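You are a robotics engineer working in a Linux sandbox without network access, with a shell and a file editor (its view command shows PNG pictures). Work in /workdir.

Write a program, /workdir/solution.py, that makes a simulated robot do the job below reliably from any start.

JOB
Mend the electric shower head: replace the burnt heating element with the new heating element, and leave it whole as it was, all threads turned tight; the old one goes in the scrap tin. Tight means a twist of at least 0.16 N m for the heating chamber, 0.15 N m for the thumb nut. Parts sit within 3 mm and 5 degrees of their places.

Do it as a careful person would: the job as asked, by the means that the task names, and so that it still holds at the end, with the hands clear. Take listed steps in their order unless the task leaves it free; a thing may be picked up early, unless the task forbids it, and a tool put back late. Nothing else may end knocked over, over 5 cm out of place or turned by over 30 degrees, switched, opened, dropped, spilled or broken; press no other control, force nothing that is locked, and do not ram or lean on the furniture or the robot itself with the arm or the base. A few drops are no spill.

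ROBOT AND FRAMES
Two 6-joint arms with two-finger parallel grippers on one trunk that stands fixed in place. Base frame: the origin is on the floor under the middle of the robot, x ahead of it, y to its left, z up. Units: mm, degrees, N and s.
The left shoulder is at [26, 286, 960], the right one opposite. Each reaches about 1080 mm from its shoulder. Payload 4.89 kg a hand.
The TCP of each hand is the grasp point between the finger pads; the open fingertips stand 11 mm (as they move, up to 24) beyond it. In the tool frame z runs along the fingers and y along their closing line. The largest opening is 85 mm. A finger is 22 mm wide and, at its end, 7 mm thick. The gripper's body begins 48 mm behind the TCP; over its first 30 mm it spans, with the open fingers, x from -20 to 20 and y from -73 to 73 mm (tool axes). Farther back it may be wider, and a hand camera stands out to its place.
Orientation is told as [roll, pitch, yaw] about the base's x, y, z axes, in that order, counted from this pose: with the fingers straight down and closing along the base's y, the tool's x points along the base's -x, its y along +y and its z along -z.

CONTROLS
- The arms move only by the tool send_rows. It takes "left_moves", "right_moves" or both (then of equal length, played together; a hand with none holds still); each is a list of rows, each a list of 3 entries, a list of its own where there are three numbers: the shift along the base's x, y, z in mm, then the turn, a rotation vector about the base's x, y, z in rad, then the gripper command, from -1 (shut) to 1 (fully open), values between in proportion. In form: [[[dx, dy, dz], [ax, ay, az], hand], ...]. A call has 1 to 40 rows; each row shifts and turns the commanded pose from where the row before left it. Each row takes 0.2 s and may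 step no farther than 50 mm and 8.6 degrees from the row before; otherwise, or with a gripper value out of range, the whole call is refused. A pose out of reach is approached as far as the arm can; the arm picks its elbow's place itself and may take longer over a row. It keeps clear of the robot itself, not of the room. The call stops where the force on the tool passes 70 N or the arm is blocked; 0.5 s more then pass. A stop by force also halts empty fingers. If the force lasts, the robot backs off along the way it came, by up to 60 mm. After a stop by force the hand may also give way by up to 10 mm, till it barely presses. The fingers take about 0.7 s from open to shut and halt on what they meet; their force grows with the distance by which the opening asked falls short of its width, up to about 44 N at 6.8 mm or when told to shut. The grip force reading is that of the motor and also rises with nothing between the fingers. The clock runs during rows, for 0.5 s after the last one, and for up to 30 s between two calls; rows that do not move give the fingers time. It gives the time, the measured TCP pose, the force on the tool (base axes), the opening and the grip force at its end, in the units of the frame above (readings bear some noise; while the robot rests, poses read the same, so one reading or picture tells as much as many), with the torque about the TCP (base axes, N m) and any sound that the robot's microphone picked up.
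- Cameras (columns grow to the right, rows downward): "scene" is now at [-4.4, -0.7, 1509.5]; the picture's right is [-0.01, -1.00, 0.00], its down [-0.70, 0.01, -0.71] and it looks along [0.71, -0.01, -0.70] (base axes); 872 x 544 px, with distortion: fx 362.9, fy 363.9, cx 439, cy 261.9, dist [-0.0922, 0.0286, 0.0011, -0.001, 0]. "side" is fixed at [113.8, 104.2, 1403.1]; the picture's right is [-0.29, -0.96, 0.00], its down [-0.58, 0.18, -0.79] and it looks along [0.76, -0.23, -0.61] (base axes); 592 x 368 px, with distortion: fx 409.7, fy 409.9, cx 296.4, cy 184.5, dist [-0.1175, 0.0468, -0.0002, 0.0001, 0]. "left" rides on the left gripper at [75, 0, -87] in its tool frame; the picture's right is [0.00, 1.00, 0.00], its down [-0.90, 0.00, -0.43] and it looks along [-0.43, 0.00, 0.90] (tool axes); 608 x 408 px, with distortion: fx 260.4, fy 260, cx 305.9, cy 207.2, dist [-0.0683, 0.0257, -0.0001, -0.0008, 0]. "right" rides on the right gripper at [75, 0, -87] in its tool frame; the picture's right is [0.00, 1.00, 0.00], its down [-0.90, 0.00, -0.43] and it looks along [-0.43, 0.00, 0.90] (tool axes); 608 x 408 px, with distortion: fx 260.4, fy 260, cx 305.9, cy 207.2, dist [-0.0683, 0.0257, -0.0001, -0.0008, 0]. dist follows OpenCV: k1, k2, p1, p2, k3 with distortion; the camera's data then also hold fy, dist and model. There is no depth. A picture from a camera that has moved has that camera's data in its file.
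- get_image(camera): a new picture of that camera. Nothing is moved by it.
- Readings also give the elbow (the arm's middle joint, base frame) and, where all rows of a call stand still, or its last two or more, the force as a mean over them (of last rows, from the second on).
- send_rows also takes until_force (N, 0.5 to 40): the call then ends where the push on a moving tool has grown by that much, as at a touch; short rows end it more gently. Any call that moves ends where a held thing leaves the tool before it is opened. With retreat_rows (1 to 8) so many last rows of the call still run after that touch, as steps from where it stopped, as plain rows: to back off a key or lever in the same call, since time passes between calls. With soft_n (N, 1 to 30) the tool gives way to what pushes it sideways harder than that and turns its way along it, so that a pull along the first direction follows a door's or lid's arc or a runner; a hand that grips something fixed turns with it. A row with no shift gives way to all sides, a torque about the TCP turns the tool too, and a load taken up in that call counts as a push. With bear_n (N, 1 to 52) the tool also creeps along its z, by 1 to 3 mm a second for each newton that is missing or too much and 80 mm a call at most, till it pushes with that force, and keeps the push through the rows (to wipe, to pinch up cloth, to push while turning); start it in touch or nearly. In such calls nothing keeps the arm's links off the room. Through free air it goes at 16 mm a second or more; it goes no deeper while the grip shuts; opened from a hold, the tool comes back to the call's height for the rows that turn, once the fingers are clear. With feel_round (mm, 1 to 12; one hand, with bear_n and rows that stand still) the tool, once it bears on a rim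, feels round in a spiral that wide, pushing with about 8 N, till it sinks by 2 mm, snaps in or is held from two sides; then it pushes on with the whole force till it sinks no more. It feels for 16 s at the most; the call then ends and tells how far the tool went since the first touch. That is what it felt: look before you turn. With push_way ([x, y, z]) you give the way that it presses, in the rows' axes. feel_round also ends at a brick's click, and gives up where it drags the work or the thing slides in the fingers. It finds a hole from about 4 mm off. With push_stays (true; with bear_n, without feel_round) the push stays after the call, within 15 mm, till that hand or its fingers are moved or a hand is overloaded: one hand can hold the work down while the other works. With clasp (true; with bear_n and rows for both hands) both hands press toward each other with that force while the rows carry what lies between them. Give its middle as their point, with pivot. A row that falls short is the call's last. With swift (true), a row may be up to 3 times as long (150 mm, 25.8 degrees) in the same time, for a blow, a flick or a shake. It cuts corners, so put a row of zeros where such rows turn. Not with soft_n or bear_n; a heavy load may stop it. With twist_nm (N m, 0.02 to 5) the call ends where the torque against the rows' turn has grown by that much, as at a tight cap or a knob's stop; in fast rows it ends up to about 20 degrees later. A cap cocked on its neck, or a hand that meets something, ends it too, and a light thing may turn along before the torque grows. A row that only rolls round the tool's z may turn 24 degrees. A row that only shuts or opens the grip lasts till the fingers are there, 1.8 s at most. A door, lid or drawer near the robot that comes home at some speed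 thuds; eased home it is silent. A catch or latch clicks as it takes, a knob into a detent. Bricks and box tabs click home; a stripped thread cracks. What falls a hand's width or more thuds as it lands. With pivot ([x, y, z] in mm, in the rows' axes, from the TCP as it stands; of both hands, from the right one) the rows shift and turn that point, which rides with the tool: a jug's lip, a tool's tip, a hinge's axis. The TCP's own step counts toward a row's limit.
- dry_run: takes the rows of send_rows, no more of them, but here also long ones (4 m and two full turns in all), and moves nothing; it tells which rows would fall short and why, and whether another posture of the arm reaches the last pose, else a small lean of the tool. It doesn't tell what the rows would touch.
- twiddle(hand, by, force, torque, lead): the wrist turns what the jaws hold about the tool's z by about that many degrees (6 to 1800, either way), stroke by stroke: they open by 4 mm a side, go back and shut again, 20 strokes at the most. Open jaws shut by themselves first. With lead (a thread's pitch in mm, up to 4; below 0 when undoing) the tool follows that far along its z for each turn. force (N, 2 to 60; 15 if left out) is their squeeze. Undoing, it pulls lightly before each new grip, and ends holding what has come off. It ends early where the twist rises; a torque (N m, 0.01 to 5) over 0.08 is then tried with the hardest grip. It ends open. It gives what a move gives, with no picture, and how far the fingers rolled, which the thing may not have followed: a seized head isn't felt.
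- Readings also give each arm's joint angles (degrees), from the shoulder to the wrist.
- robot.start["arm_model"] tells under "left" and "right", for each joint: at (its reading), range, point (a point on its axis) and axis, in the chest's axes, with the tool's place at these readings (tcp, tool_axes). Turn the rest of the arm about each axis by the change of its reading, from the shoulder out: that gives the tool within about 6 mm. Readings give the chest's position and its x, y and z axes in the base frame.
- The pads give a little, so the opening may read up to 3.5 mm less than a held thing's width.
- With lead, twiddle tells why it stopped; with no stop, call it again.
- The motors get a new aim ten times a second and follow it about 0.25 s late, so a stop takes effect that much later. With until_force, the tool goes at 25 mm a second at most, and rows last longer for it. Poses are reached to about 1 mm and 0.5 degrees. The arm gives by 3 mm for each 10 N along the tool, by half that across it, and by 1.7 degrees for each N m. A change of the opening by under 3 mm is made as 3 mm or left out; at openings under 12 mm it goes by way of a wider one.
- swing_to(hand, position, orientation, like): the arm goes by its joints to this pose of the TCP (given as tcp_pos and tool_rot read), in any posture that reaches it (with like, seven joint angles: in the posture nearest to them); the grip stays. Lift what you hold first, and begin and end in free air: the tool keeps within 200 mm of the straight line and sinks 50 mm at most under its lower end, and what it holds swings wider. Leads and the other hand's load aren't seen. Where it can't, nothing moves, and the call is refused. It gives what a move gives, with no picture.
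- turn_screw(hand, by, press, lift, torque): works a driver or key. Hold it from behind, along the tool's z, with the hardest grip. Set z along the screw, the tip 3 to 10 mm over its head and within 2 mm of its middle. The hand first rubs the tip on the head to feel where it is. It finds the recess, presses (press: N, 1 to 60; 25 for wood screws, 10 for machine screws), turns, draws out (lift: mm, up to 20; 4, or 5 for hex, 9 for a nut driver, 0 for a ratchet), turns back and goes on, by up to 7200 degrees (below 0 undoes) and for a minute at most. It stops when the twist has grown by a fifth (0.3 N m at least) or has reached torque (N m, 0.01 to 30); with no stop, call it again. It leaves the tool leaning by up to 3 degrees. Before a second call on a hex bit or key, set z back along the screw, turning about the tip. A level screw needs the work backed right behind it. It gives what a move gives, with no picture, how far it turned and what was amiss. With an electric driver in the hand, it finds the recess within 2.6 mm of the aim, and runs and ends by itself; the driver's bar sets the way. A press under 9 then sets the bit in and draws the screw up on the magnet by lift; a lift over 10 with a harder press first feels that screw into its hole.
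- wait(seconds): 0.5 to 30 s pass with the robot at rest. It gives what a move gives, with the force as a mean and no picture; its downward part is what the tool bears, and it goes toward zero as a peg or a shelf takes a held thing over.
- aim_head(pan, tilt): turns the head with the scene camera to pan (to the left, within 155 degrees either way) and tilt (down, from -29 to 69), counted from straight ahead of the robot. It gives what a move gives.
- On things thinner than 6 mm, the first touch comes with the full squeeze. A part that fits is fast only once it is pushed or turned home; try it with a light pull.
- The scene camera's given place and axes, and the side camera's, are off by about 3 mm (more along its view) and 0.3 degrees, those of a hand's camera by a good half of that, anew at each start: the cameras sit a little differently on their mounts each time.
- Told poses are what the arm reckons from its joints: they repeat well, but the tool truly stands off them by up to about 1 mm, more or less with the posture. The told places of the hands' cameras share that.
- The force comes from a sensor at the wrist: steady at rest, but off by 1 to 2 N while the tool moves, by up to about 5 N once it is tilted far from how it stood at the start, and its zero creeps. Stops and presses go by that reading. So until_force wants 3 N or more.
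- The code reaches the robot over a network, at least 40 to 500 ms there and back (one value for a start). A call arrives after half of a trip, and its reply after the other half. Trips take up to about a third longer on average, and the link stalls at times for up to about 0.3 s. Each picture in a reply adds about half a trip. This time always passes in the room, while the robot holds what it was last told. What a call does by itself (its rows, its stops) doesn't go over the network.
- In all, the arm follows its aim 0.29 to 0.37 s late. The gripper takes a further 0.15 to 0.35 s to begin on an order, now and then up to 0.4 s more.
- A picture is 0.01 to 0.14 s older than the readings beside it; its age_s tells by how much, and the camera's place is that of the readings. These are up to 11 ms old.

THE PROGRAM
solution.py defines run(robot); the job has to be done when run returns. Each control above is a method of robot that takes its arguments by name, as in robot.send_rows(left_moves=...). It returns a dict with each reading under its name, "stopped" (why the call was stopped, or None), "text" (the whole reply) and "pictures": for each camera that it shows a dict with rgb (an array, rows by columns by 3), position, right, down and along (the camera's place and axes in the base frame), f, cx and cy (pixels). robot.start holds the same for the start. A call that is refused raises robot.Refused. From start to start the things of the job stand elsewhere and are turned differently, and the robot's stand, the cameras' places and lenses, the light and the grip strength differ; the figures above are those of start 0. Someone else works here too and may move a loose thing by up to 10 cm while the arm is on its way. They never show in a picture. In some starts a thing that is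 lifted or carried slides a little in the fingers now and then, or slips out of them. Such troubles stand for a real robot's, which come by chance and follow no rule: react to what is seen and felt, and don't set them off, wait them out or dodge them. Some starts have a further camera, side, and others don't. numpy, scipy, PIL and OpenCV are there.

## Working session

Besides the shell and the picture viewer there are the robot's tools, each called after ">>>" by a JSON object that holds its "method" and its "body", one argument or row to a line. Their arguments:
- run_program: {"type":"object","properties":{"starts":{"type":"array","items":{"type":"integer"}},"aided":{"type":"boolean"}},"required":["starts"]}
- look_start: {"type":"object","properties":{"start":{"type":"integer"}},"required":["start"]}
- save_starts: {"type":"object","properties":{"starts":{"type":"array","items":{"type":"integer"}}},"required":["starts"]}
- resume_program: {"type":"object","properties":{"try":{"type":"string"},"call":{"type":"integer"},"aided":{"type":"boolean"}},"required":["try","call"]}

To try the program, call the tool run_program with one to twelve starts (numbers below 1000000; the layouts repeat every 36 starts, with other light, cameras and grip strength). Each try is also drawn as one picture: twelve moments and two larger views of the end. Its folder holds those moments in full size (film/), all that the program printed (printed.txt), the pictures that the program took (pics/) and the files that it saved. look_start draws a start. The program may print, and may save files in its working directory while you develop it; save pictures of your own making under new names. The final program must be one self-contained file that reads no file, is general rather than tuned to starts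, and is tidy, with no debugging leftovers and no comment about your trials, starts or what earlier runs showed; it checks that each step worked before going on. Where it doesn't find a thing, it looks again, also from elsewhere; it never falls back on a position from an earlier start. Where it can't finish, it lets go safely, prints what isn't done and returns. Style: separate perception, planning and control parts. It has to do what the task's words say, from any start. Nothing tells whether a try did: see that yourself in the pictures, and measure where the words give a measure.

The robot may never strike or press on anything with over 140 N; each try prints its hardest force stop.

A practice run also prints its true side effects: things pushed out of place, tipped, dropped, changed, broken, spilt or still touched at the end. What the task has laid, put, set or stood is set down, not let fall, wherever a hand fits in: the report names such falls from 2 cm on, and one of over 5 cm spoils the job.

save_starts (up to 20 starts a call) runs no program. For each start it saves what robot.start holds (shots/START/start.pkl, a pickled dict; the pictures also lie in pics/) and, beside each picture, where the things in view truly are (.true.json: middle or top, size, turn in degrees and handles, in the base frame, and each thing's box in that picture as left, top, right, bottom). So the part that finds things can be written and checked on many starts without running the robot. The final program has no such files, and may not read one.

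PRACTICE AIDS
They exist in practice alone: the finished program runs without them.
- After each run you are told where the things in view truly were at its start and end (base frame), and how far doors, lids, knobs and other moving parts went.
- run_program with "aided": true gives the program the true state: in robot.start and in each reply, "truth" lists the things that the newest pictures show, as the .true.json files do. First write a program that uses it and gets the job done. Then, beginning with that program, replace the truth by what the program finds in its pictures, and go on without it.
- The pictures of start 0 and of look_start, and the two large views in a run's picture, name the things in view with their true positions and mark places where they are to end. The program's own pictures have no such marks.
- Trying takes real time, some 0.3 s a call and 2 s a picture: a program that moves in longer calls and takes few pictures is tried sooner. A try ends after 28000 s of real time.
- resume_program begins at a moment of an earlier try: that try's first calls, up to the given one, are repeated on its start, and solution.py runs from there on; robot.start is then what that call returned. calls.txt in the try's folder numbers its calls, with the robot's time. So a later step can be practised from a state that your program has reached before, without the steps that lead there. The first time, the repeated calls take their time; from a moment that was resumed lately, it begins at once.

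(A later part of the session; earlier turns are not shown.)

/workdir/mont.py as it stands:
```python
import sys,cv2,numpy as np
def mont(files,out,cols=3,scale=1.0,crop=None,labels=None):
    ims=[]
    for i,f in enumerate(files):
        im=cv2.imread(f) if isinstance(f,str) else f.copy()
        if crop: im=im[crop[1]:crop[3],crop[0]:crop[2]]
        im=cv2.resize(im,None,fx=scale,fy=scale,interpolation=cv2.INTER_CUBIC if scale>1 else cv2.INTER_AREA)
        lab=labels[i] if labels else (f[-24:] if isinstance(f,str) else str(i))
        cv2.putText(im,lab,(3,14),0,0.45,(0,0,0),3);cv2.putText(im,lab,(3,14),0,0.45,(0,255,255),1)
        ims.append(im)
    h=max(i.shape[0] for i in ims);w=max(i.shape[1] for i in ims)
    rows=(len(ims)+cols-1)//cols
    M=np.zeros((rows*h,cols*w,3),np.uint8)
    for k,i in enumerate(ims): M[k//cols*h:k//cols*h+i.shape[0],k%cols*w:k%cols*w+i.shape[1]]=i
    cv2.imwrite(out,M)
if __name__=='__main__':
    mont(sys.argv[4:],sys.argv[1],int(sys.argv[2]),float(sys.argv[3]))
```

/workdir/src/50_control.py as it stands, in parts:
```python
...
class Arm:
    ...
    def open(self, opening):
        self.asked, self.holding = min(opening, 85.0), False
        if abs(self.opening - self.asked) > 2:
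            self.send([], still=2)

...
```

```bash
cd /workdir; cat src/30_see.py src/40_kin.py
```

```text
# ======================================================================================
# Perception
# ======================================================================================

def ramp(values, low, high):
    """0 at low and 1 at high, whichever of them is the larger."""
    return np.clip((values - low) / (high - low), 0.0, 1.0)


class View:
    """One picture with its camera, its colours and the pixels that the robot itself hides."""

    def __init__(self, picture, arms, hand=None):
        """arms maps each hand to (pose, opening, ball centres, ball radii); hand is the one it rides on."""
        self.rgb = np.asarray(picture["rgb"], np.float32) / 255
        self.focal = np.array([picture["f"], picture.get("fy", picture["f"])])
        self.middle = np.array([picture["cx"], picture["cy"]])
        self.dist = np.array(picture.get("dist", np.zeros(5)), float)
        self.told_position = np.array(picture["position"], float)
        self.told_axes = np.array([picture["right"], picture["down"], picture["along"]], float).T
        self.position, self.axes = self.told_position, self.told_axes
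        self.arms, self.hand = arms, hand
        self.tool = arms[hand][0] if hand else None
        self._maps = {}

    def correct(self, mount):
        """Apply the error of the camera's mount: a shift and a rotation vector in the tool's axes."""
        self.position = self.told_position + self.tool.axes @ mount[:3]
        self.axes = Rotation.from_rotvec(self.tool.axes @ mount[3:]).as_matrix() @ self.told_axes
        return self

    def project(self, points):
        """Pixels of points; those far outside the field of view come out far outside the picture."""
        local = (np.asarray(points, float) - self.position) @ self.axes
        depth = np.maximum(local[..., 2], 1e-3)
        x, y = local[..., 0] / depth, local[..., 1] / depth
        r2 = np.minimum(x * x + y * y, 3.0)
        k1, k2, p1, p2, k3 = self.dist
        gain = 1 + r2 * (k1 + r2 * (k2 + r2 * k3))
        x, y = np.clip(x, -9, 9), np.clip(y, -9, 9)
        bent = np.stack([x * gain + 2 * p1 * x * y + p2 * (r2 + 2 * x * x),
                         y * gain + p1 * (r2 + 2 * y * y) + 2 * p2 * x * y], -1)
        return bent * self.focal + self.middle

    def rays(self, pixels):
        matrix = np.array([[self.focal[0], 0, self.middle[0]], [0, self.focal[1], self.middle[1]], [0, 0, 1]])
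        flat = cv2.undistortPointsIter(np.asarray(pixels, float).reshape(-1, 1, 2), matrix, self.dist,
                                       None, None, (3, 30, 1e-7)).reshape(-1, 2)
        return np.column_stack([flat, np.ones(len(flat))]) @ self.axes.T

    def on_level(self, pixels, z):
        """Where the rays of these pixels meet the level z."""
        rays = self.rays(pixels)
        return self.position + rays * ((z - self.position[2]) / rays[:, 2:])

    @staticmethod
    def read(image, pixels):
        """Values of an image between its pixels; zero outside it."""
        shape = pixels.shape[:-1]
        flat = pixels.reshape(-1, 2).astype(np.float32)
        flat = np.concatenate([flat, np.zeros((-len(flat) % 1024, 2), np.float32)]).reshape(-1, 1024, 2)
        values = cv2.remap(image, flat, None, cv2.INTER_LINEAR, borderMode=cv2.BORDER_CONSTANT)
        return values.reshape((-1,) + image.shape[2:])[:int(np.prod(shape))].reshape(shape + image.shape[2:])

    def map(self, name):
        """An image that tells for each pixel how far it is 'clear' of the robot, or of some colour."""
        if name not in self._maps:
            self._maps.update({"clear": self._clear()} if name == "clear" else self._colours())
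        return self._maps[name]

    def _colours(self):
        hue, sat, val = cv2.split(cv2.cvtColor(cv2.GaussianBlur(self.rgb, (0, 0), 0.7), cv2.COLOR_RGB2HSV))
        hue = wrap(hue - 90) + 90

        def hues(low, high, soft):
            return ramp(hue, low - soft, low) * ramp(hue, high + soft, high)

        maps = dict(
            wood=hues(24.5, 46, 3) * ramp(sat, 0.18, 0.27) * ramp(sat, 0.74, 0.64) * ramp(val, 0.15, 0.28),
            floor=hues(13, 22, 3) * ramp(sat, 0.55, 0.68),
            white=ramp(sat, 0.30, 0.16) * ramp(val, 0.35, 0.6),
            red=hues(-12, 10, 5) * ramp(sat, 0.30, 0.48) * ramp(val, 0.06, 0.14),
            blue=hues(195, 235, 10) * ramp(sat, 0.25, 0.42) * ramp(val, 0.08, 0.16),
            grey=ramp(sat, 0.30, 0.18), hue=hue, value=val)
        return {name: image.astype(np.float32) for name, image in maps.items()}

    def _clear(self):
        clear = np.ones(self.rgb.shape[:2], np.uint8)
        for hand, (pose, opening, centres, radii) in self.arms.items():
            if hand == self.hand:
                solids = [pose.point(corners) for corners in gripper_boxes(opening)]
            else:
                solids = [self._outline(centre, radius + 6) for centre, radius in zip(centres, radii)]
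            for points in solids:
                points = points[(points - self.position) @ self.axes[:, 2] > 5]
                if len(points) > 2:
                    cv2.fillConvexPoly(clear, cv2.convexHull(np.round(self.project(points)).astype(np.int32)), 0)
        return cv2.erode(clear, np.ones((3, 3)), borderValue=0).astype(np.float32)

    def _outline(self, centre, radius):
        sight = centre - self.position
        across = np.linalg.svd(sight[None])[2][1:]
        return centre + ring(radius * 1.08, 0, 12)[:, :2] @ across


def gripper_boxes(opening):
    """Corners (tool frame) of convex pieces that cover the gripper as its own camera sees it."""
    half, tip = opening / 2, finger_reach(opening)

    def prism(depth, outline):
        return np.array([(x, y, z) for x in (-depth, depth) for y, z in outline], float)

    pieces = [prism(22, [(y, z) for y in (-40, 40) for z in (-46, -70)])]
    for side in (1, -1):
        pad = prism(11.5, [(y, z) for y in (half - 0.5, half + 8) for z in (tip + 0.5, tip - 38)])
        heel = prism(14, [(half + 6, tip - 12), (half + 15, tip - 18), (half + 30, tip - 55), (half, tip - 38),
                          (half, tip - 55)])
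        links = prism(20, [(half - 1, tip - 40), (half + 30, tip - 38), (75, -60), (6, -60)])
        pieces += [piece * (1, side, 1) for piece in (pad, heel, links)]
    return pieces


def mean_colour(view, colour, points):
    """For each row of points, the mean of a colour over those that are seen, and the share seen."""
    pixels = view.project(points)
    seen = view.read(view.map("clear"), pixels)
    total = seen.sum(-1)
    return (view.read(view.map(colour), pixels) * seen).sum(-1) / np.maximum(total, 1e-3), total / seen.shape[-1]


def likely_places(views, pattern, places, count=4):
    """The places where a pattern of colours fits best, as (score, xy), the best first.

    A pattern is a list of (colour, points about the thing's foot, least share that is expected, weight).
    """
    total, weight = np.zeros(len(places)), np.full(len(places), 0.3)
    feet = np.column_stack([places, np.full(len(places), TABLE_Z)])
    for view in views:
        rows = np.flatnonzero(view.read(view.map("clear"), view.project(feet + pattern[0][1].mean(0))) > 0.5)
        if len(rows):
            score, seen = np.ones(len(rows)), np.ones(len(rows))
            for colour, points, low, high in pattern:
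                share, visible = mean_colour(view, colour, feet[rows, None] + points)
                score *= ramp(share, low, high)
                seen = np.minimum(seen, ramp(visible, 0.3, 0.9))
            total[rows] += score * seen
            weight[rows] += seen
    score, found = total / weight, []
    while len(found) < count and score.max() > 0.12:
        best = places[np.argmax(score)]
        gap = np.linalg.norm(places - best, axis=1)
        top = score * (gap < 25) * (score > 0.85 * score.max())
        found.append((float(score.max()), top @ places / top.sum()))
        score[gap < 60] = 0
    return found


def join(*groups):
    return np.concatenate(groups)


HEAD_PATTERN = [("white", join(ring(40, 86, 10), ring(22, 86, 4), ring(44, 60, 8), ring(36, 25, 8)), 0.55, 1.0),
                ("wood", ring(88, 0, 20), 0.3, 0.8)]
SPARE_PATTERN = [("white", join(ring(6, 62, 6), ring(0, 62, 1)), 0.3, 1.0),
                 ("wood", ring(27, 62, 12), 0.4, 0.9), ("wood", ring(52, 0, 12), 0.5, 0.9),
                 ("grey", join(*[ring(6, z, 3) for z in (30, 38, 46, 54)]), 0.2, 0.8)]
TIN_PATTERN = [("red", join(ring(36, 30, 12), ring(30, 5, 8), ring(12, 15, 4)), 0.4, 1.0),
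               ("wood", ring(92, 10, 20), 0.3, 0.85)]


def depth_behind_front(cells):
    """How far each cell of a patch lies behind the longest of its sides that face the robot."""
    hull = cv2.approxPolyDP(cv2.convexHull(cells.astype(np.float32)), 20.0, True)[:, 0]
    sides = np.roll(hull, -1, 0) - hull
    inward = sides[:, ::-1] * (-1, 1) / np.linalg.norm(sides, axis=1, keepdims=True)
    front = np.argmax(np.linalg.norm(sides, axis=1) * (np.sum(inward * hull, 1) > 0))
    return np.maximum((cells - hull[front]) @ inward[front], 0)


class TableMap:
    """Where the table is bare, and where something tall stands on it."""
    STEP = 5.0
    CELLS = grid((725, -175), 525, 975, STEP)

    def __init__(self):
        self.wood = np.zeros(self.CELLS.shape[:2])
        self.floor = np.zeros(self.CELLS.shape[:2])
        self.top = self.room = None
        self.clutter = np.zeros((0, 4))

    def add(self, view):
        pixels = view.project(np.dstack([self.CELLS, np.full(self.wood.shape, TABLE_Z)]))
        seen = view.read(view.map("clear"), pixels)
        self.wood += view.read(view.map("wood"), pixels) * seen
        self.floor += view.read(view.map("floor"), pixels) * seen

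    def outline(self):
        """Find the table's top: the hull of the largest stretch of wood."""
        bare = ndimage.uniform_filter(((self.wood > 0.6) & (self.wood > self.floor)).astype(float), 3) > 0.5
        labels, count = ndimage.label(ndimage.binary_opening(bare, iterations=3))
        if not count:
            raise Failure("the table is not in sight")
        self.bare = labels == 1 + np.argmax(np.bincount(labels.ravel())[1:])
        top = np.zeros(self.bare.shape, np.uint8)
        cv2.fillConvexPoly(top, cv2.convexHull(np.argwhere(self.bare)[:, ::-1].astype(np.int32)), 1)
        self.top = top > 0

    def sort_out(self, known):
        """Note as clutter (x, y, radius, top) what covers the table, but for known (xy, radius) things."""
        covered = self.top & ~self.bare
        for xy, radius in known:
            covered &= np.linalg.norm(self.CELLS - xy, axis=2) > radius
        covered = ndimage.binary_opening(covered, iterations=2)
        self.room = ndimage.distance_transform_edt(self.top & ~covered) * self.STEP
        labels, count = ndimage.label(covered)
        posts = [np.zeros((0, 4))]
        for label in range(1, count + 1):
            patch = labels == label
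            cells = self.CELLS[::3, ::3][patch[::3, ::3]]
            heights = np.full(len(cells), CLUTTER_HEIGHT)
            if patch.sum() * self.STEP ** 2 > LEAFLET_AREA:
                heights = np.minimum(heights + LEAFLET_SLOPE * depth_behind_front(cells), LEAFLET_HEIGHT)
            posts.append(np.column_stack([cells, np.full(len(cells), 12.0), TABLE_Z + heights]))
        self.clutter = np.concatenate(posts)

    def room_at(self, places):
        """Distance from each place to the table's edge or to clutter."""
        index = (np.reshape(places, (-1, 2)) - self.CELLS[0, 0]) / self.STEP
        return ndimage.map_coordinates(self.room, index.T, order=1)

    def places(self, step=1):
        return self.CELLS[::step, ::step][self.top[::step, ::step]]


# ======================================================================================
# Planning
# ======================================================================================

class Kinematics:
    """Closed-form model of one arm, in its elbow-up posture, and the balls that fill its shape."""

    def __init__(self, start, hand):
        model = start["arm_model"][hand]
        points = np.array(model["point"], float)
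        axes = np.array(model["axis"], float)
        self.side = 1.0 if hand == "right" else -1.0
        self.shoulder = points[0] + np.array(start["chest position"])
        across = axes[1]
        flat = points - np.outer(points @ across, across)
        tool_z = axes[6] * self.side
        self.upper = np.linalg.norm(flat[3] - flat[1])
        self.fore = np.linalg.norm(flat[4] - flat[3])
        self.wrist = abs((points[6] - points[5]) @ axes[5])
        self.flange = (np.array(model["tcp"]) - points[5]) @ tool_z
        self.offset = (points[5] - points[0]) @ across
        self.limits = np.array(model["range"], float)[[0, 1, 3, 4, 5, 6]]

    def solve(self, positions, axes):
        """Joint angles (n by 6) and the arm's joints in space for n poses; NaN where out of reach."""
        positions, axes = np.reshape(positions, (-1, 3)), np.reshape(axes, (-1, 3, 3))
        tool_x, tool_z = axes[:, :, 0], axes[:, :, 2]
        centre = positions - self.flange * tool_z
        rel = centre - self.shoulder
        with np.errstate(invalid="ignore", divide="ignore"):
            swing = np.arctan2(rel[:, 1], rel[:, 0]) - np.arcsin(self.offset / np.hypot(rel[:, 0], rel[:, 1]))
            out = np.stack([np.cos(swing), np.sin(swing), 0 * swing], 1)
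            across = np.cross(UP, out)
            link = np.cross(tool_z, across)
            link /= np.linalg.norm(link, axis=1, keepdims=True)
            knee = centre - self.wrist * link
            far, high = np.sum((knee - self.shoulder) * out, 1), knee[:, 2] - self.shoulder[2]
            bend = np.arccos((far ** 2 + high ** 2 - self.upper ** 2 - self.fore ** 2) / (2 * self.upper * self.fore))
            lift = np.arctan2(far, high) - np.arctan2(self.fore * np.sin(bend), self.upper + self.fore * np.cos(bend))
            nod = lift + bend - np.arctan2(-link[:, 2], np.sum(link * out, 1))
            lean = np.arccos(self.side * np.sum(tool_z * across, 1))
        roll = self.side * np.arctan2(np.sum(np.cross(-link, tool_x) * tool_z, 1), -np.sum(link * tool_x, 1))
        angles = np.degrees(np.stack([self.side * swing, lift, bend, nod, lean, roll], 1))
        elbow = self.shoulder + self.upper * (np.sin(lift)[:, None] * out + np.cos(lift)[:, None] * UP)
        return angles, dict(across=across * self.side, elbow=elbow, knee=knee, link=link, centre=centre)

    def reaches(self, positions, axes, wrist=3.0):
        """Whether each pose is reached with the elbow bent and every joint short of its end."""
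        angles, _ = self.solve(positions, axes)
        spare = np.array([4, 4, 14, 4, 4, wrist])
        with np.errstate(invalid="ignore"):
            inside = np.all((angles > self.limits[:, 0] + spare) & (angles < self.limits[:, 1] - spare), 1)
            return inside & (np.abs(angles[:, 4] - 90) < 68)

    def wrist_angle(self, pose):
        """The last joint's angle, counted as a turn about the tool's z."""
        return float(self.solve(pose.position, pose.axes)[0][0, 5] * self.side)

    def glide(self, start, goal, step):
        """Poses at even steps from one pose to another, rolling the way round that the last joint allows."""
        normal = np.cross(start.axes[:, 2], goal.axes[:, 2])
        angle = np.arctan2(np.linalg.norm(normal), start.axes[:, 2] @ goal.axes[:, 2])
        swing = normal / max(np.linalg.norm(normal), 1e-9) * angle
        roll = bearing((start.axes.T @ Rotation.from_rotvec(-swing).as_matrix() @ goal.axes)[:, 0])
        roll += 360 * np.round(np.nan_to_num(self.wrist_angle(goal) - self.wrist_angle(start) - roll) / 360)
        shift = goal.position - start.position
        count = int(np.ceil(max(np.linalg.norm(shift) / step, np.hypot(np.degrees(angle), roll) / 8.3, 1)))
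        return [Pose(start.position + shift * share,
                     Rotation.from_rotvec(swing * share).as_matrix() @ start.axes @ turn(UP, roll * share))
                for share in np.arange(1, count + 1) / count]

    def balls(self, positions, axes, opening, grasp=None):
        """Centres (n by m by 3) and radii (m) of balls that cover the arm, its hand and what it holds."""
        positions, axes = np.reshape(positions, (-1, 3)), np.reshape(axes, (-1, 3, 3))
        _, j = self.solve(positions, axes)
        tool_z, across = axes[:, :, 2], j["across"]
        links = [(self.shoulder + 138 * across, j["elbow"] + 138 * across, 62, 8),
                 (j["elbow"] + 150 * across, j["elbow"] - 20 * across, 62, 4),
                 (j["elbow"] + 7 * across, j["knee"] - 127 * across, 46, 10),
                 (j["knee"] - 145 * across, j["knee"], 46, 5),
                 (j["knee"] - 25 * j["link"], j["centre"], 46, 4),
                 (j["centre"] - 25 * tool_z, j["centre"] + 95 * tool_z, 46, 4)]
        centres = [a + (b - a) * t for a, b, _, n in links for t in np.linspace(0, 1, n)]
        radii = [r for _, _, r, n in links for _ in range(n)]
        hand = np.concatenate([hand_balls(opening), grasp.balls()]) if grasp else hand_balls(opening)
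        in_space = positions[:, None] + np.einsum("nij,mj->nmi", axes, hand[:, :3])
        return np.concatenate([np.stack(centres, 1), in_space], 1), np.concatenate([radii, hand[:, 3]])


def hand_balls(opening):
    """Balls (x, y, z, radius in the tool's frame) that cover the gripper and its camera."""
    half, tip = opening / 2, finger_reach(opening)
    balls = [(0, 0, -118, 42), (0, 0, -92, 40), (0, 0, -72, 28), (52, 0, -112, 20), (78, 0, -96, 24),
             (-42, -10, -118, 20), (-42, 10, -118, 20), (-42, -10, -98, 20), (-42, 10, -98, 20)]
    for side in (-1, 1):
        balls += [(x, side * (half + 4), tip - z, 7) for x in (-6, 6) for z in (6, 18, 30)]
        balls += [(x, side * (half + 12), tip - 48, 14) for x in (-7, 7)]
        balls += [(0, side * (half * 0.5 + 36), -42, 17), (0, side * (half * 0.25 + 44), -68, 19)]
    return np.array(balls, float)
```

```bash
cd /workdir; cat src/45_plan.py src/50_control.py
```

```text
def gaps_to_posts(centres, radii, posts):
    """For each pose, the least gap between its balls and some upright cylinders."""
    low, high = centres.min((0, 1)) - 150, centres.max((0, 1)) + 150
    posts = posts[np.all((posts[:, :2] > low[:2]) & (posts[:, :2] < high[:2]), 1) & (posts[:, 3] > low[2])]
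    gaps = np.full(len(centres), 100.0)
    for x, y, radius, top in posts:
        aside = np.hypot(centres[..., 0] - x, centres[..., 1] - y) - radius
        above = centres[..., 2] - top
        gap = np.hypot(np.maximum(aside, 0), np.maximum(above, 0)) + np.minimum(np.maximum(aside, above), 0)
        gaps = np.minimum(gaps, (gap - radii).min(1))
    return gaps


def gaps_to_balls(centres, radii, other_centres, other_radii):
    gaps = cdist(centres.reshape(-1, 3), other_centres.reshape(-1, 3)).reshape(centres.shape[:2] + (-1,))
    return (gaps - radii[:, None] - np.ravel(other_radii)).min((1, 2))


class Planner:
    """Chooses poses and ways that an arm reaches, and that keep it clear of the things and of the other arm."""
    ARM_GAP = 8.0       # wanted between the two arms on top of what is wanted between an arm and a thing

    def __init__(self, layout, arms):
        self.layout, self.arms = layout, arms

    def gaps(self, arm, poses, opening, grasp=None, but=()):
        """The room round the arm, and round what it holds, in each pose; far below zero if out of reach."""
        positions, axes = np.array([p.position for p in poses]), np.array([p.axes for p in poses])
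        gaps = np.full(len(poses), -999.0)
        good = arm.model.reaches(positions, axes)
        if good.any():
            centres, radii = arm.model.balls(positions[good], axes[good], opening, grasp)
            other = next(each for each in self.arms.values() if each is not arm)
            gaps[good] = np.minimum(gaps_to_posts(centres, radii, self.layout.obstacles(but)),
                                    gaps_to_balls(centres, radii, *other.balls()) - self.ARM_GAP)
        return gaps

    def route(self, arm, goal, grasp=None, but=(), wanted=14.0):
        """Corners of a low way through free air to a pose, or None."""
        start, best = arm.pose, (0.0, None)
        opening = arm.opening
        ends = self.gaps(arm, [start, goal], opening, grasp, but)
        if ends[1] < 0:
            return None
        wanted = min(wanted, ends.min() - 1.0)
        lowest = max(start.position[2], goal.position[2])
        ways = [[goal]]
        for height in np.arange(lowest, max(lowest + 1, TABLE_Z + 360), 20.0):
            up, over = start.raised(height - start.position[2]), goal.raised(height - goal.position[2])
            ways += [[up, over, goal], [up, Pose(up.position, goal.axes), over, goal],
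                     [up, Pose(over.position, start.axes), over, goal]]
        for corners in ways:
            poses = [pose for a, b in zip([start] + corners, corners) for pose in arm.model.glide(a, b, 12.0)]
            gap = self.gaps(arm, poses, opening, grasp, but).min()
            if gap >= wanted:
                return corners
            best = max(best, (gap, corners), key=lambda pair: pair[0])
        return best[1]

    def best_yaw(self, arm, poses_at, opening, grasp=None, but=(), yaws=None, prefer=None):
        """The yaw whose poses, as poses_at(yaw) gives them, leave room and lie near a preferred yaw."""
        prefer = arm.pose.yaw if prefer is None else prefer
        yaws = prefer + np.arange(-180.0, 180.0, 15.0) if yaws is None else np.asarray(yaws, float)
        poses = [poses_at(yaw) for yaw in yaws]
        gaps = self.gaps(arm, sum(poses, []), opening, grasp, but).reshape(len(yaws), -1).min(1)
        best = np.argmax(np.minimum(gaps, 16.0) - np.abs(wrap(yaws - prefer)) / 45.0)
        return float(yaws[best]), float(gaps[best])

    def hold_poses(self):
        """Poses in which the left hand takes the pipe and leaves the right hand room to turn, the best first."""
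        left, right, head = self.arms["left"], self.arms["right"], self.layout.head
        pipe, across = at(heading(head.yaw), 0), at(heading(head.yaw + 90), 0)
        grip = head.point(PIPE_GRIP, 0, PIPE_HEIGHT)
        work = [Pose.upright(head.xy, TABLE_Z + CHAMBER.seat + CHAMBER.hang + lift, yaw)
                for lift in (0, 50, 100) for yaw in range(0, 360, 20)]
        centres, radii = right.model.balls([p.position for p in work], [p.axes for p in work], CHAMBER.width + 16)
        busy = np.isfinite(centres).all((1, 2))
        found = []
        for lean, roll, flip in product(range(20, 66, 4), range(-48, 49, 8), (0, 180)):
            pose = Pose.upright(grip, grip[2] + 13.0, head.yaw + flip).turned(across, lean, grip).turned(pipe, roll, grip)
            way = [pose, pose.advanced(-15), pose.advanced(-30), self.hold_approach(pose)]
            positions, axes = [p.position for p in way], [p.axes for p in way]
            if not left.model.reaches(positions, axes, wrist=12.0).all():
                continue
            balls, sizes = left.model.balls(positions, axes, PIPE_OPENING)
            sizes_seen = np.broadcast_to(radii, centres.shape[:2])[busy]
            to_things = gaps_to_posts(balls, sizes, self.layout.obstacles(but=("pipe",))).min()
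            to_table = (balls[..., 2] - sizes).min() - TABLE_Z
            to_right = gaps_to_balls(balls[::3], sizes, centres[busy], sizes_seen).min()
            if min(to_things - 4, to_table - 1, to_right - 8) > 0:
                worth = min(to_things, 18) + min(to_table, 8) + min(to_right, 26) - abs(roll) / 5 - abs(lean - 50) / 10
                found.append((worth, pose))
        return [pose for _, pose in sorted(found, key=lambda pair: -pair[0])]

    @staticmethod
    def hold_approach(pose):
        return pose.advanced(-45).raised(25)

    def resting_place(self, grasp):
        """A free spot on the table near the head for the held part, with the yaw to set it down in."""
        arm, part, head = self.arms["right"], grasp.part, self.layout.head
        places = grid(head.xy, 300, 300, 12).reshape(-1, 2)
        posts = self.layout.obstacles()
        room = np.minimum((cdist(places, posts[:, :2]) - posts[:, 2]).min(1), self.layout.table.room_at(places) - 15)
        reach = np.linalg.norm(places - arm.model.shoulder[:2], axis=1)
        cost = np.linalg.norm(places - head.xy, axis=1) + np.maximum(reach - 820, 0)
        for margin, wanted in ((42, 15), (30, 10), (18, 6)):
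            free = np.flatnonzero(room > part.radius + margin)
            for xy in places[free[np.argsort(cost[free])]][:250]:
                def column(yaw):
                    return [grasp.upright(xy, TABLE_Z + lift, yaw) for lift in (0, 40, 80, STUD_TOP + 15)]

                if self.gaps(arm, column(arm.pose.yaw)[::3], part.width).min() > -200:
                    yaw, gap = self.best_yaw(arm, column, part.width + 26, grasp)
                    if gap > wanted:
                        return Spot(xy, yaw)
        raise Failure(f"there is no free place for the {part.name}")

    def tin_pose(self, grasp):
        """A pose that lays the held element, leaning far over, on the tin's floor."""
        arm, tin = self.arms["right"], self.layout.tin
        found = []
        for lean, way, flip in product(range(20, 56, 5), range(-90, 91, 15), (0, 180)):
            outward = bearing(tin.xy - arm.model.shoulder[:2]) + way
            foot = at(tin.xy + 18 * heading(outward), TABLE_Z + TIN_FLOOR + 6)
            pose = grasp.pose_for(foot, tool_axes(outward, -lean) @ turn(UP, flip))
            gap = self.gaps(arm, [pose, pose.raised(35), pose.raised(70)], grasp.part.width + 14, grasp).min()
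            found.append((min(gap, 14.0) * 2 - abs(lean - 40) / 2 - abs(way) / 15, gap, pose))
        _, gap, pose = max(found, key=lambda entry: entry[0])
        if gap < 1:
            raise Failure("the scrap tin is out of reach")
        return pose


# ======================================================================================
# Control
# ======================================================================================

class Arm:
    """Moves one arm and its fingers, and gives its readings."""
    GIVE = 0.3      # mm for each N along the tool

    def __init__(self, rig, hand):
        self.rig, self.hand = rig, hand
        self.model = Kinematics(rig.readings, hand)
        self.aim, self.asked = self.pose, self.opening
        self.holding = False

    def _reading(self, name):
        return self.rig.readings[f"{self.hand}_{name}"]

    @property
    def pose(self):
        return Pose(np.array(self._reading("tcp_pos"), float), tool_axes(*self._reading("tool_rot")[::-1]))

    @property
    def opening(self):
        return float(self._reading("gripper_width"))

    @property
    def lift(self):
        """The upward force on the tool."""
        return float(self._reading("wrist_force")[2])

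    @property
    def twist(self):
        """The torque on the tool about the vertical."""
        return float(self._reading("ft_torque")[2])

    def balls(self):
        centres, radii = self.model.balls(self.pose.position, self.pose.axes, self.opening)
        return centres[0], radii

    def send(self, steps, still=0, **options):
        """Run steps of (shift, rotation vector), then rest for some rows. Returns why it stopped, or None."""
        fingers = float(np.clip(self.asked / 42.5 - 1, -1, 1))
        steps = list(steps) + [(np.zeros(3), np.zeros(3))] * still
        for first in range(0, len(steps), 40):
            batch = steps[first:first + 40]
            rows = [[shift.tolist(), rotation.tolist(), fingers] for shift, rotation in batch]
            stopped = self.rig.call("send_rows", **{f"{self.hand}_moves": rows}, **options)["stopped"]
            self._note(batch, stopped, options)
            if stopped:
                return stopped
        return None

    def _note(self, steps, stopped, options):
        """Keep track of the commanded pose, which the measured one follows only to about a millimetre."""
        start, seen = self.aim, self.pose
        for shift, rotation in steps:
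            self.aim = Pose(self.aim.position + shift, Rotation.from_rotvec(rotation).as_matrix() @ self.aim.axes)
        if stopped and "until_force" in options and "row's line" in stopped:
            line = self.aim.position - start.position
            self.aim = start.shifted(line * ((seen.position - start.position) @ line) / (line @ line))
        elif stopped or "feel_round" in options:
            self.aim = seen
        elif "bear_n" in options:
            self.aim = self.aim.raised(seen.position[2] - self.GIVE * options["bear_n"] - self.aim.position[2])

    def follow(self, poses, **options):
        steps = [(b.position - a.position, Rotation.from_matrix(b.axes @ a.axes.T).as_rotvec())
                 for a, b in zip([self.aim] + poses, poses)]
        return self.send(steps, **options)

    def move(self, corners, step=45.0):
        """Go through free air along straight lines, pausing at each corner. Returns why it stopped, or None."""
        poses, here = [], self.aim
        for corner in corners:
            if np.linalg.norm(corner.position - here.position) + 100 * np.abs(corner.axes - here.axes).max() > 0.3:
                poses += ([here] if poses else []) + self.model.glide(here, corner, step)
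                here = corner
        stopped = self.follow(poses)
        if np.linalg.norm(self.pose.position - self.aim.position) > 1.3 and not stopped:
            self.aim = self.pose
            stopped = self.follow(self.model.glide(self.aim, here, step))
        return stopped

    def feel(self, goal, force, step=5.0):
        """Go slowly toward a pose till something is touched. Returns why it stopped, or None."""
        return self.follow(self.model.glide(self.aim, goal, step), until_force=force)

    def nudge(self, height, step=1.5, still=2):
        """Raise (or lower) the commanded pose, whatever load the tool bears."""
        count = int(np.ceil(abs(height) / step))
        return self.send([(UP * height / count, np.zeros(3))] * count, still)

    def roll(self, degrees, rise=0.0, step=22.0, **options):
        """Turn the upright tool about the vertical, anticlockwise as seen from above."""
        count = max(int(np.ceil(abs(degrees) / step)), 1)
        return self.send([(UP * rise / count, UP * np.radians(degrees) / count)] * count, **options)

    def roll_room(self):
        """How far the upright tool can still turn clockwise (below zero) and anticlockwise."""
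        wrist = self.model.wrist_angle(self.pose)
        return wrist - WRIST_RANGE, wrist + WRIST_RANGE

    def rest(self):
        """Stand still for a moment, so that the force readings are steady."""
        self.send([], still=3)

    def open(self, opening):
        self.asked, self.holding = min(opening, 85.0), False
        if abs(self.opening - self.asked) > 2:
            self.send([], still=2)

    def grip(self, width, squeeze=0.0):
        """Shut the fingers, and tell whether they hold something of that width."""
        self.asked = squeeze
        self.send([], still=2)
        self.holding = self.holds(width)
        return self.holding

    def holds(self, width):
        return -2.8 < self.opening - width < 2.5


class Rig:
    """The robot, with its latest readings, its arms and its cameras."""

    def __init__(self, robot):
        self.robot, self.readings = robot, dict(robot.start)
        self.arms = {hand: Arm(self, hand) for hand in ("left", "right")}
        self.mount = np.zeros(6)

    def call(self, control, **arguments):
        reply = getattr(self.robot, control)(**arguments)
        self.readings.update(reply)
        return reply

    def view(self, camera, picture):
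        arms = {hand: (arm.pose, arm.opening, *arm.balls()) for hand, arm in self.arms.items()}
        view = View(picture, arms, camera if camera in arms else None)
        return view.correct(self.mount) if camera == "right" else view

    def look(self, camera="right"):
        return self.view(camera, self.call("get_image", camera=camera)["pictures"][camera])

    def face(self, xy):
        """Turn the scene camera toward a place on the table."""
        sight = at(xy, TABLE_Z) - self.robot.start["pictures"]["scene"]["position"]
        self.call("aim_head", pan=bearing(sight), tilt=min(bearing((np.hypot(*sight[:2]), -sight[2])), 65.0))
```

```bash
cd /workdir; cat src/60_job.py; cat dev/log.py dev/aided.py
```

```text
# ======================================================================================
# The job
# ======================================================================================

class Repair:
    """Takes the shower head apart, swaps the element and builds the head up again."""
    LEFT_REST = Pose.upright((450, 420), 1080, 0)
    OVERVIEW_Z = 1045.0

    def __init__(self, robot):
        self.rig = Rig(robot)
        self.left, self.right = self.rig.arms["left"], self.rig.arms["right"]
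        self.layout = Layout(TableMap())
        self.planner = Planner(self.layout, self.rig.arms)
        self.grasp = None
        self.hold = None
        self.taken_at = {}

    def run(self):
        self.survey()
        self.measure_head()
        self.hold_head()
        for part in (NUT, SEAL, FACE, SIEVE, CHAMBER):
            self.take_off(part)
            self.lay_aside(part)
        self.take_off(OLD)
        self.scrap()
        self.release_head()
        self.fetch_spare()
        self.plug_in()
        self.hold_head()
        for part in (CHAMBER, SIEVE, FACE, SEAL, NUT):
            self.pick_up(part)
            self.put_on(part)
        self.release_head()
        self.check_head("end")

    # ---- moving ----

    def go(self, goal, but=()):
        """Take the right hand, with what it holds, through free air to a pose."""
        corners = self.planner.route(self.right, goal, self.grasp, but)
        if corners is None:
            raise Failure("the right hand has no free way")
        if self.right.move(corners, 32.0 if self.grasp else 45.0):
            raise Setback("the right hand was stopped on its way")

    def hover(self, xy, top, yaw):
        """The pose with the fingertips clear over a thing, from where the camera sees it well."""
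        return Pose.upright(xy, top + 40.0, yaw)

    # ---- looking ----

    def survey(self):
        views = [self.rig.view(camera, self.rig.robot.start["pictures"][camera]) for camera in ("scene", "left", "right")]
        for view in views:
            self.layout.table.add(view)
        self.layout.table.outline()
        head, _, _ = find_things(views, self.layout.table)
        self.left.move([self.LEFT_REST])
        outward = bearing(head.xy - self.right.model.shoulder[:2])
        self.right.move([Pose.upright(head.xy - 130 * heading(outward), self.OVERVIEW_Z, outward)])
        self.rig.face(head.xy)
        views += [self.rig.look(camera) for camera in ("scene", "right")]
        for view in views[3:]:
            self.layout.table.add(view)
        self.layout.head, self.layout.block, self.layout.tin = find_things(views, self.layout.table)
        self.map_table()

    def map_table(self):
        layout = self.layout
        layout.table.outline()
        layout.table.sort_out([(layout.head.xy, 125), (layout.block.xy, 65), (layout.tin.xy, 100)])

    def measure_head(self):
        """Look at the head from all round, which also tells how the camera sits on the hand."""
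        head, views = self.layout.head, []
        middle = bearing(head.xy - self.right.model.shoulder[:2]) - 10
        for z, turn_by in ((960, -45), (960, 135), (895, 45), (895, -135)):
            self.go(Pose.upright(head.xy, z, middle + turn_by))
            views.append(self.rig.look())
            self.layout.table.add(views[-1])
        self.layout.head, self.rig.mount = calibrate(views, head)
        self.map_table()

    def check_head(self, tag=""):
        """Look where the head is. Returns how far it is from where it was taken to be."""
        head = find_head(self.rig.look(), self.layout.head, self.layout.fitted)
        if head is None:
            raise Setback("the shower head is not where it was")
        moved = max(distance(head.xy, self.layout.head.xy), distance(head.point(PIPE_GRIP, 0, 0), self.layout.head.point(PIPE_GRIP, 0, 0)))
        self.layout.head = head
        return moved

    def check_grasp(self):
        """See and feel how the held part sits in the fingers."""
        part = self.grasp.part
        self.grasp = find_held(self.rig.look(), part) if self.right.holds(part.width) else None
        if self.grasp is None:
            raise Setback(f"the {part.name} has left the fingers")

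    def head_top(self):
        return TABLE_Z + max([BODY_HEIGHT] + [part.seat + part.height for part in self.layout.fitted])

    def over_head(self, opening=None, prefer=None, part=None):
        """Bring the empty right hand over the head, turned so that it can go down to a part."""
        head = self.layout.head
        levels = [self.head_top() + 40.0] + ([TABLE_Z + part.seat + part.hang] if part else [])
        yaw, _ = self.planner.best_yaw(self.right, lambda yaw: [Pose.upright(head.xy, z, yaw) for z in levels],
                                       opening or self.right.opening, but=PARTS, prefer=prefer)
        self.go(self.hover(head.xy, self.head_top(), yaw))
        if opening:
            self.right.open(opening)

    # ---- the left hand ----

    def hold_head(self):
        for _ in range(4):
            self.over_head(prefer=self.layout.head.yaw + 90)
            self.check_head()
            self.left.open(PIPE_OPENING)
            for pose in self.planner.hold_poses():
                corners = self.planner.route(self.left, self.planner.hold_approach(pose), wanted=35.0)
                if corners:
                    break
            else:
                raise Failure("the left hand cannot reach the pipe")
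            if self.left.move(corners):
                raise Failure("the left hand was stopped on its way")
            if self.check_head() > 3.0:
                continue
            self.hold = pose
            if not self.left.feel(pose, 12.0):
                self.left.settle(pose)
                if self.left.grip(2 * PIPE_RADIUS):
                    self.check_head()
                    return
            self.release_head()
        raise Failure("the left hand got no hold on the pipe")

    def release_head(self):
        self.left.open(PIPE_OPENING)
        self.left.move([self.planner.hold_approach(self.hold)], 15.0)
        self.hold = None
        self.left.move(self.planner.route(self.left, self.LEFT_REST, wanted=35.0))

    # ---- the right hand ----

    def close_on(self, part, pose):
        """Go down round a part, and take it."""
        if self.right.feel(pose, 8.0):
            self.right.move([self.right.pose.raised(30)], 15.0)
            raise Setback(f"the fingers met something over the {part.name}")
        self.right.settle(pose)
        if not self.right.grip(part.width, part.squeeze):
            raise Setback(f"the fingers missed the {part.name}")

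    def let_go(self, part, rise):
        self.right.open(part.width + 16)
        self.grasp = None
        self.right.move([self.right.pose.raised(rise)], 20.0)

    def take_off(self, part):
        """Free a part from the head and lift it clear."""
        layout, right = self.layout, self.right
        self.over_head(part.width + 18, layout.head.yaw + 90, part)
        self.check_head()
        if part.pitch:
            self.unscrew(part)
        else:
            self.close_on(part, Grasp.centred(part).upright(layout.head.xy, TABLE_Z + part.seat, right.pose.yaw))
        self.taken_at[part] = right.pose.yaw
        self.grasp = Grasp.centred(part)
        layout.fitted.remove(part)
        right.nudge(12.0, 2.0, 0)
        if right.move([self.grasp.upright(layout.head.xy, self.head_top() + 18, right.pose.yaw)], 12.0):
            raise Setback(f"the {part.name} did not lift off")
        self.check_grasp()

    def regrip(self, part, rise, clockwise):
        """Open, turn the wrist back as far as it goes, and take the part again."""
        right = self.right
        right.open(part.width + 14)
        right.roll(right.roll_room()[0 if clockwise else 1])
        self.close_on(part, Grasp.centred(part).upright(self.layout.head.xy, TABLE_Z + part.seat + rise, right.pose.yaw))

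    def on_thread(self):
        """Try the held part with a light pull."""
        self.right.rest()
        before = self.right.lift
        self.right.nudge(3.5, still=3)
        caught = before - self.right.lift > 2.5
        self.right.nudge(-3.5, still=0)
        return caught

    def unscrew(self, part):
        right, rise = self.right, 0.0
        for stroke in range(int(part.thread / part.pitch * 1.1) + 5):
            self.regrip(part, min(rise, part.thread), clockwise=True)
            if stroke == 0:
                right.roll(30.0, step=5.0)
            turn_by = right.roll_room()[1]
            right.roll(turn_by, part.pitch * turn_by / 360, 18.0)
            rise += part.pitch * turn_by / 360
            if rise > part.thread - 1.5 * part.pitch and not self.on_thread():
                return
        raise Failure(f"the {part.name} does not come off its thread")

    def lay_aside(self, part):
        right = self.right
        spot = self.planner.resting_place(self.grasp)
        self.go(self.grasp.upright(spot.xy, TABLE_Z + 14, spot.yaw))
        self.check_grasp()
        self.go(self.grasp.upright(spot.xy, TABLE_Z + 7, spot.yaw))
        if not right.feel(self.grasp.upright(spot.xy, TABLE_Z - 6, spot.yaw), 3.5, 2.0):
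            raise Setback(f"the {part.name} did not meet the table")
        self.layout.laid[part] = spot
        self.let_go(part, TABLE_Z + part.height + 50 - right.pose.position[2])
        found = find_part(self.rig.look(), part, spot.xy)
        spot.xy = found.xy

    def scrap(self):
        right = self.right
        pose = self.planner.tin_pose(self.grasp)
        self.go(pose.raised(70))
        self.layout.tin = find_tin(self.rig.look(), self.layout.tin)
        self.check_grasp()
        pose = self.planner.tin_pose(self.grasp)
        self.go(pose.raised(70))
        right.move([pose.raised(12)], 15.0)
        right.feel(pose.raised(-12), 3.5, 2.0)
        self.let_go(OLD, 80)
        self.rig.look()

    def fetch_spare(self):
        layout, right, grasp = self.layout, self.right, Grasp.centred(NEW)
        top = TABLE_Z + ELEMENT_IN_BLOCK + NEW.height
        for _ in range(5):
            yaw, _ = self.planner.best_yaw(right, lambda yaw: [grasp.upright(layout.block.xy, TABLE_Z + ELEMENT_IN_BLOCK + lift, yaw) for lift in (0, 50, 90)],
                                           60.0, but=(NEW,), yaws=layout.block.yaw + np.arange(0, 360, 90))
            self.go(self.hover(layout.block.xy, top + 20, yaw))
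            right.open(60.0)
            block, layout.block = layout.block, find_block(self.rig.look(), layout.block)
            if distance(block.xy, layout.block.xy) < 2:
                break
        self.close_on(NEW, grasp.upright(layout.block.xy, TABLE_Z + ELEMENT_IN_BLOCK, right.pose.yaw))
        self.grasp, layout.spare_in_block = grasp, False
        right.nudge(14.0, 3.0, 0)
        right.move([right.pose.raised(45)], 15.0)
        self.blade = find_slot(self.rig.look(), layout.block) - right.pose.yaw
        self.check_grasp()

    def plug_in(self):
        layout, right = self.layout, self.right

        def pose_at(z):
            return self.grasp.upright(layout.head.xy, TABLE_Z + z, yaw)

        for _ in range(4):
            yaws = layout.head.yaw - self.blade + np.array([0, 180])
            yaw, _ = self.planner.best_yaw(right, lambda yaw: [self.grasp.upright(layout.head.xy, TABLE_Z + z, yaw) for z in (NEW.seat, 70)],
                                           NEW.width + 16, yaws=yaws)
            self.go(pose_at(BODY_HEIGHT + 18))
            self.check_grasp()
            if self.check_head() < 1.5:
                break
        yaw = yaw + wrap(layout.head.yaw - self.blade - yaw, 180)
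        right.move([pose_at(SOCKET_TOP + 8)], 12.0)
        right.settle(pose_at(SOCKET_TOP + 8))
        self.rig.look()
        right.feel(pose_at(NEW.seat - 4), 5.0, 2.0)
        right.rest()
        for _ in range(12):
            right.nudge(-1.5)
            if right.lift > 22:
                break
        right.nudge(right.lift * right.GIVE, 3.0)
        layout.fitted.append(NEW)
        self.let_go(NEW, 50)
        self.check_head()

    def pick_up(self, part):
        layout, right, grasp = self.layout, self.right, Grasp.centred(part)
        for _ in range(5):
            spot = layout.laid[part]
            yaw, _ = self.planner.best_yaw(right, lambda yaw: [grasp.upright(spot.xy, TABLE_Z + lift, yaw) for lift in (0, 40, 80)],
                                           part.width + 24, but=(part,), prefer=spot.yaw)
            self.go(self.hover(spot.xy, TABLE_Z + part.height + 10, yaw))
            right.open(part.width + 24)
            layout.laid[part] = Spot(find_part(self.rig.look(), part, spot.xy).xy, yaw)
            if distance(spot.xy, layout.laid[part].xy) < 5:
                break
        self.close_on(part, grasp.upright(layout.laid[part].xy, TABLE_Z, yaw))
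        self.grasp = grasp
        del layout.laid[part]
        right.move([right.pose.raised(25)], 12.0)
        self.check_grasp()

    def put_on(self, part):
        layout, right = self.layout, self.right
        head, above = layout.head, self.head_top() + 7
        prefer = self.taken_at[part]
        yaw, _ = self.planner.best_yaw(right, lambda yaw: [self.grasp.upright(head.xy, z, yaw) for z in (above, TABLE_Z + part.seat)],
                                       part.width + 16, but=PARTS, prefer=prefer)
        self.go(self.grasp.upright(head.xy, above + 8, yaw))
        if part.pitch:
            right.roll(right.roll_room()[1])
            yaw = right.pose.yaw
        self.check_grasp()
        right.settle(self.grasp.upright(head.xy, above, yaw))
        right.feel(self.grasp.upright(head.xy, TABLE_Z + part.seat + part.thread - 5, yaw), 4.0, 2.5)
        layout.fitted.append(part)
        if part.pitch:
            self.screw_on(part)
        self.let_go(part, self.head_top() + 40 - right.pose.position[2])
        self.check_head()

    def screw_on(self, part):
        right, rise = self.right, part.thread
        step = 9.0 if part is CHAMBER else 14.0
        for stroke in range(int(part.thread / part.pitch * 1.1) + 5):
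            if stroke:
                self.regrip(part, max(rise, 0.0), clockwise=False)
            turn_by = right.roll_room()[0]
            if stroke < 2:
                stopped = right.roll(turn_by, step=step, bear_n=4.0, twist_nm=0.11)
            else:
                stopped = right.roll(turn_by, part.pitch * turn_by / 360, step, twist_nm=0.11)
            rise += part.pitch * turn_by / 360
            if stopped:
                break
        for _ in range(30):
            if right.roll_room()[0] > -4:
                self.regrip(part, 0.0, clockwise=False)
            right.roll(-4.0, still=3)
            if right.twist > part.twist:
                return


def run(robot):
    Repair(robot).run()

# ---------------- dev: logging and data set ----------------
import pickle, sys, traceback
_n=[0]
def _where():
    f=sys._getframe(2); names=[]
    while f:
        s=f.f_locals.get('self')
        if type(s).__name__=='Repair' and f.f_code.co_name not in('run','go','<lambda>'):
            p=f.f_locals.get('part'); names.append(f.f_code.co_name+('(%s)'%p.name.split()[-1 if 'element' not in p.name else 0] if isinstance(p,Part) else ''))
        f=f.f_back
    return '/'.join(names[::-1])
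_call=Rig.call; _last_truth={}; _calls=[0]
def _logged(self,control,**a):
    r=_call(self,control,**a); _calls[0]+=1
    h='left' if 'left_moves' in a else 'right'
    if control=='send_rows':
        rows=a[h+'_moves']; d=np.sum([x[0] for x in rows],0); w=np.degrees(np.sum([x[1] for x in rows],0))
        o={k:v for k,v in a.items() if 'moves' not in k}
        print('%3d %6.1f %s %s n%d d%s w%s g%.0f %s -> p%s r%s F%s Tz%.2f w%.1f %s %s'%(_calls[0],r['time'],_where(),h[0].upper(),len(rows),d.round(1).tolist(),w.round().astype(int).tolist(),(rows[-1][2]+1)*42.5,o or '',r[h+'_tcp_pos'],r[h+'_tool_rot'],r[h+'_wrist_force'],r[h+'_ft_torque'][2],r[h+'_gripper_width'],'HEARD '+str(r['heard']) if r.get('heard') else '','STOP '+r['stopped'][:230] if r['stopped'] else ''))
        odd=[k for k in r if not k.startswith(('time','left_','right_','chest','head','text','stopped','pictures','truth','heard','right joints','left joints'))]
        if odd: print('      ODD',{k:r[k] for k in odd})
    return r
Rig.call=_logged
_view=Rig.view
def _saved(self,camera,picture):
    v=_view(self,camera,picture); truth=self.readings.get('truth') or []
    v.truth={t['name']:t for t in truth}; _n[0]+=1
    job=None; f=sys._getframe(1)
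    while f and job is None:
        job=f.f_locals.get('self') if type(f.f_locals.get('self')).__name__=='Repair' else None; f=f.f_back
    L=job.layout; where=_where()
    rec=dict(camera=camera,where=where,pic={**picture,'rgb':cv2.imencode('.png',picture['rgb'])[1]},truth=v.truth,mount=self.mount,
        arms={h:(a.pose.position,a.pose.axes,a.opening,*a.balls()) for h,a in self.arms.items()},
        fitted=[p.name for p in L.fitted],laid={p.name:s.xy for p,s in L.laid.items()},held=job.grasp and job.grasp.part.name,
        head=L.head and (L.head.xy,L.head.yaw),block=L.block and (L.block.xy,L.block.yaw),tin=L.tin and (L.tin.xy,L.tin.yaw),hold=job.hold is not None)
    pickle.dump(rec,open('d%03d.pkl'%_n[0],'wb'))
    line=''
    for name,t in v.truth.items():
        c=np.array(t.get('centre',t.get('top')),float); old=_last_truth.get(name)
        if job.grasp and name==job.grasp.part.name:
            p=self.arms['right'].pose; line+=' | HELD %s local %s tilt %s yaw %s'%(name,((c-p.position)@p.axes-[0,0,job.grasp.part.hang-job.grasp.part.height/2]).round(1).tolist(),t.get('tilt'),round(wrap(t.get('yaw',0)-p.yaw)))
        elif old is not None and (np.abs(old[0]-c).max()>1.5 or abs((old[1] or 0)-(t.get('tilt') or 0))>2):
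            line+=' | NOW %s %s tilt %s yaw %s'%(name,c.tolist(),t.get('tilt'),t.get('yaw'))
        _last_truth[name]=(c,t.get('tilt'))
    print('%3d    PIC d%03d %s %s%s'%(_calls[0],_n[0],camera,where,line))
    return v
Rig.view=_saved

# ---------------- dev: perception from the truth ----------------
def _xy(t): return np.array(t.get('centre',t.get('top'))[:2],float)
def _all(views):
    T={}
    for v in views: T.update(v.truth)
    return T
def _head(T,fitted):
    b=T['shower body']; pts=[_xy(b)+16*heading(b['yaw'])]+[_xy(T[p.name]) for p in fitted if p.name in T]
    return Spot(np.mean(pts,0),b['yaw']+180)
def find_things(views,table):
    T=_all(views)
    return _head(T,[FACE]),Spot(_xy(T['spares block']),T['spares block']['yaw']),Spot(_xy(T['scrap tin']),T['scrap tin']['yaw'])
def calibrate(views,head): return _head(_all(views),[FACE,NUT]),np.zeros(6)
def find_head(view,head,fitted): return _head(view.truth,fitted) if 'shower body' in view.truth else head
def find_part(view,part,near): return Spot(_xy(view.truth[part.name]))
def find_tin(view,tin): return Spot(_xy(view.truth['scrap tin']),view.truth['scrap tin']['yaw']) if 'scrap tin' in view.truth else tin
def find_block(view,block): return Spot(_xy(view.truth[NEW.name]),view.truth['spares block']['yaw'])
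def find_slot(view,block): return block.yaw
def find_held(view,part):
    g=Grasp.centred(part); t=view.truth.get(part.name)
    if t:
        d=(np.array(t['centre'],float)-view.tool.position)@view.tool.axes-[0,0,part.hang-part.height/2]
        if np.linalg.norm(d)>30: return None
        g.foot=g.foot+np.where(np.abs(d)>1.3,d,0)*[1,0,1]
    return g
```

```bash
cd /workdir; cat > dset.py <<'EOF'
import pickle, glob, cv2, numpy as np, os
def load(f):
    r=pickle.load(open(f,'rb')); r['pic']['rgb']=cv2.imdecode(r['pic']['rgb'],1); r['file']=f; return r
def files(run): return sorted(glob.glob('runs/%s*/d*.pkl'%run))
EOF
python3 - <<'EOF'
from dset import *
from mont import mont
R=[load(f) for f in files('011')]
for i,r in enumerate(R): print(i+1,r['camera'],r['where'],r['held'])
sel=[R[i] for i in range(5,35)]
mont([r['pic']['rgb'] for r in sel],'v/m1.png',5,0.62,None,[r['file'][-8:-4]+' '+r['where'] for r in sel])
sel=[R[i] for i in range(35,68)]
mont([r['pic']['rgb'] for r in sel],'v/m2.png',5,0.62,None,[r['file'][-8:-4]+' '+r['where'] for r in sel])
EOF
```

```text
1 scene survey None
2 left survey None
3 right survey None
4 scene survey None
5 right survey None
6 right measure_head None
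7 right measure_head None
8 right measure_head None
9 right measure_head None
10 right hold_head/check_head None
11 right hold_head/check_head None
12 right hold_head/check_head None
13 right take_off(nut)/check_head None
14 right take_off(nut)/check_grasp(nut) thumb nut
15 right lay_aside(nut)/check_grasp(nut) thumb nut
16 right lay_aside(nut) None
17 right take_off(ring)/check_head None
18 right take_off(ring)/check_grasp(ring) seal ring
19 right lay_aside(ring)/check_grasp(ring) seal ring
20 right lay_aside(ring) None
21 right take_off(face)/check_head None
22 right take_off(face)/check_grasp(face) spray face
23 right lay_aside(face)/check_grasp(face) spray face
24 right lay_aside(face) None
25 right take_off(disc)/check_head None
26 right take_off(disc)/check_grasp(disc) sieve disc
27 right lay_aside(disc)/check_grasp(disc) sieve disc
28 right lay_aside(disc) None
29 right take_off(chamber)/check_head None
30 right take_off(chamber)/check_grasp(chamber) heating chamber
31 right lay_aside(chamber)/check_grasp(chamber) heating chamber
32 right lay_aside(chamber) None
33 right take_off(burnt)/check_head None
34 right take_off(burnt)/check_grasp(burnt) burnt heating element
35 right scrap burnt heating element
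36 right scrap/check_grasp(burnt) burnt heating element
37 right scrap None
38 right fetch_spare None
39 right fetch_spare new heating element
40 right fetch_spare/check_grasp(new) new heating element
41 right plug_in/check_grasp(new) new heating element
42 right plug_in/check_head new heating element
43 right plug_in new heating element
44 right plug_in/check_head None
45 right hold_head/check_head None
46 right hold_head/check_head None
47 right hold_head/check_head None
48 right pick_up(chamber) None
49 right pick_up(chamber)/check_grasp(chamber) heating chamber
50 right put_on(chamber)/check_grasp(chamber) heating chamber
51 right put_on(chamber)/check_head None
52 right pick_up(disc) None
53 right pick_up(disc)/check_grasp(disc) sieve disc
54 right put_on(disc)/check_grasp(disc) sieve disc
55 right put_on(disc)/check_head None
56 right pick_up(face) None
57 right pick_up(face)/check_grasp(face) spray face
58 right put_on(face)/check_grasp(face) spray face
59 right put_on(face)/check_head None
60 right pick_up(ring) None
61 right pick_up(ring)/check_grasp(ring) seal ring
62 right put_on(ring)/check_grasp(ring) seal ring
63 right put_on(ring)/check_head None
64 right pick_up(nut) None
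65 right pick_up(nut)/check_grasp(nut) thumb nut
66 right put_on(nut)/check_grasp(nut) thumb nut
67 right put_on(nut)/check_head None
68 right check_head None
```

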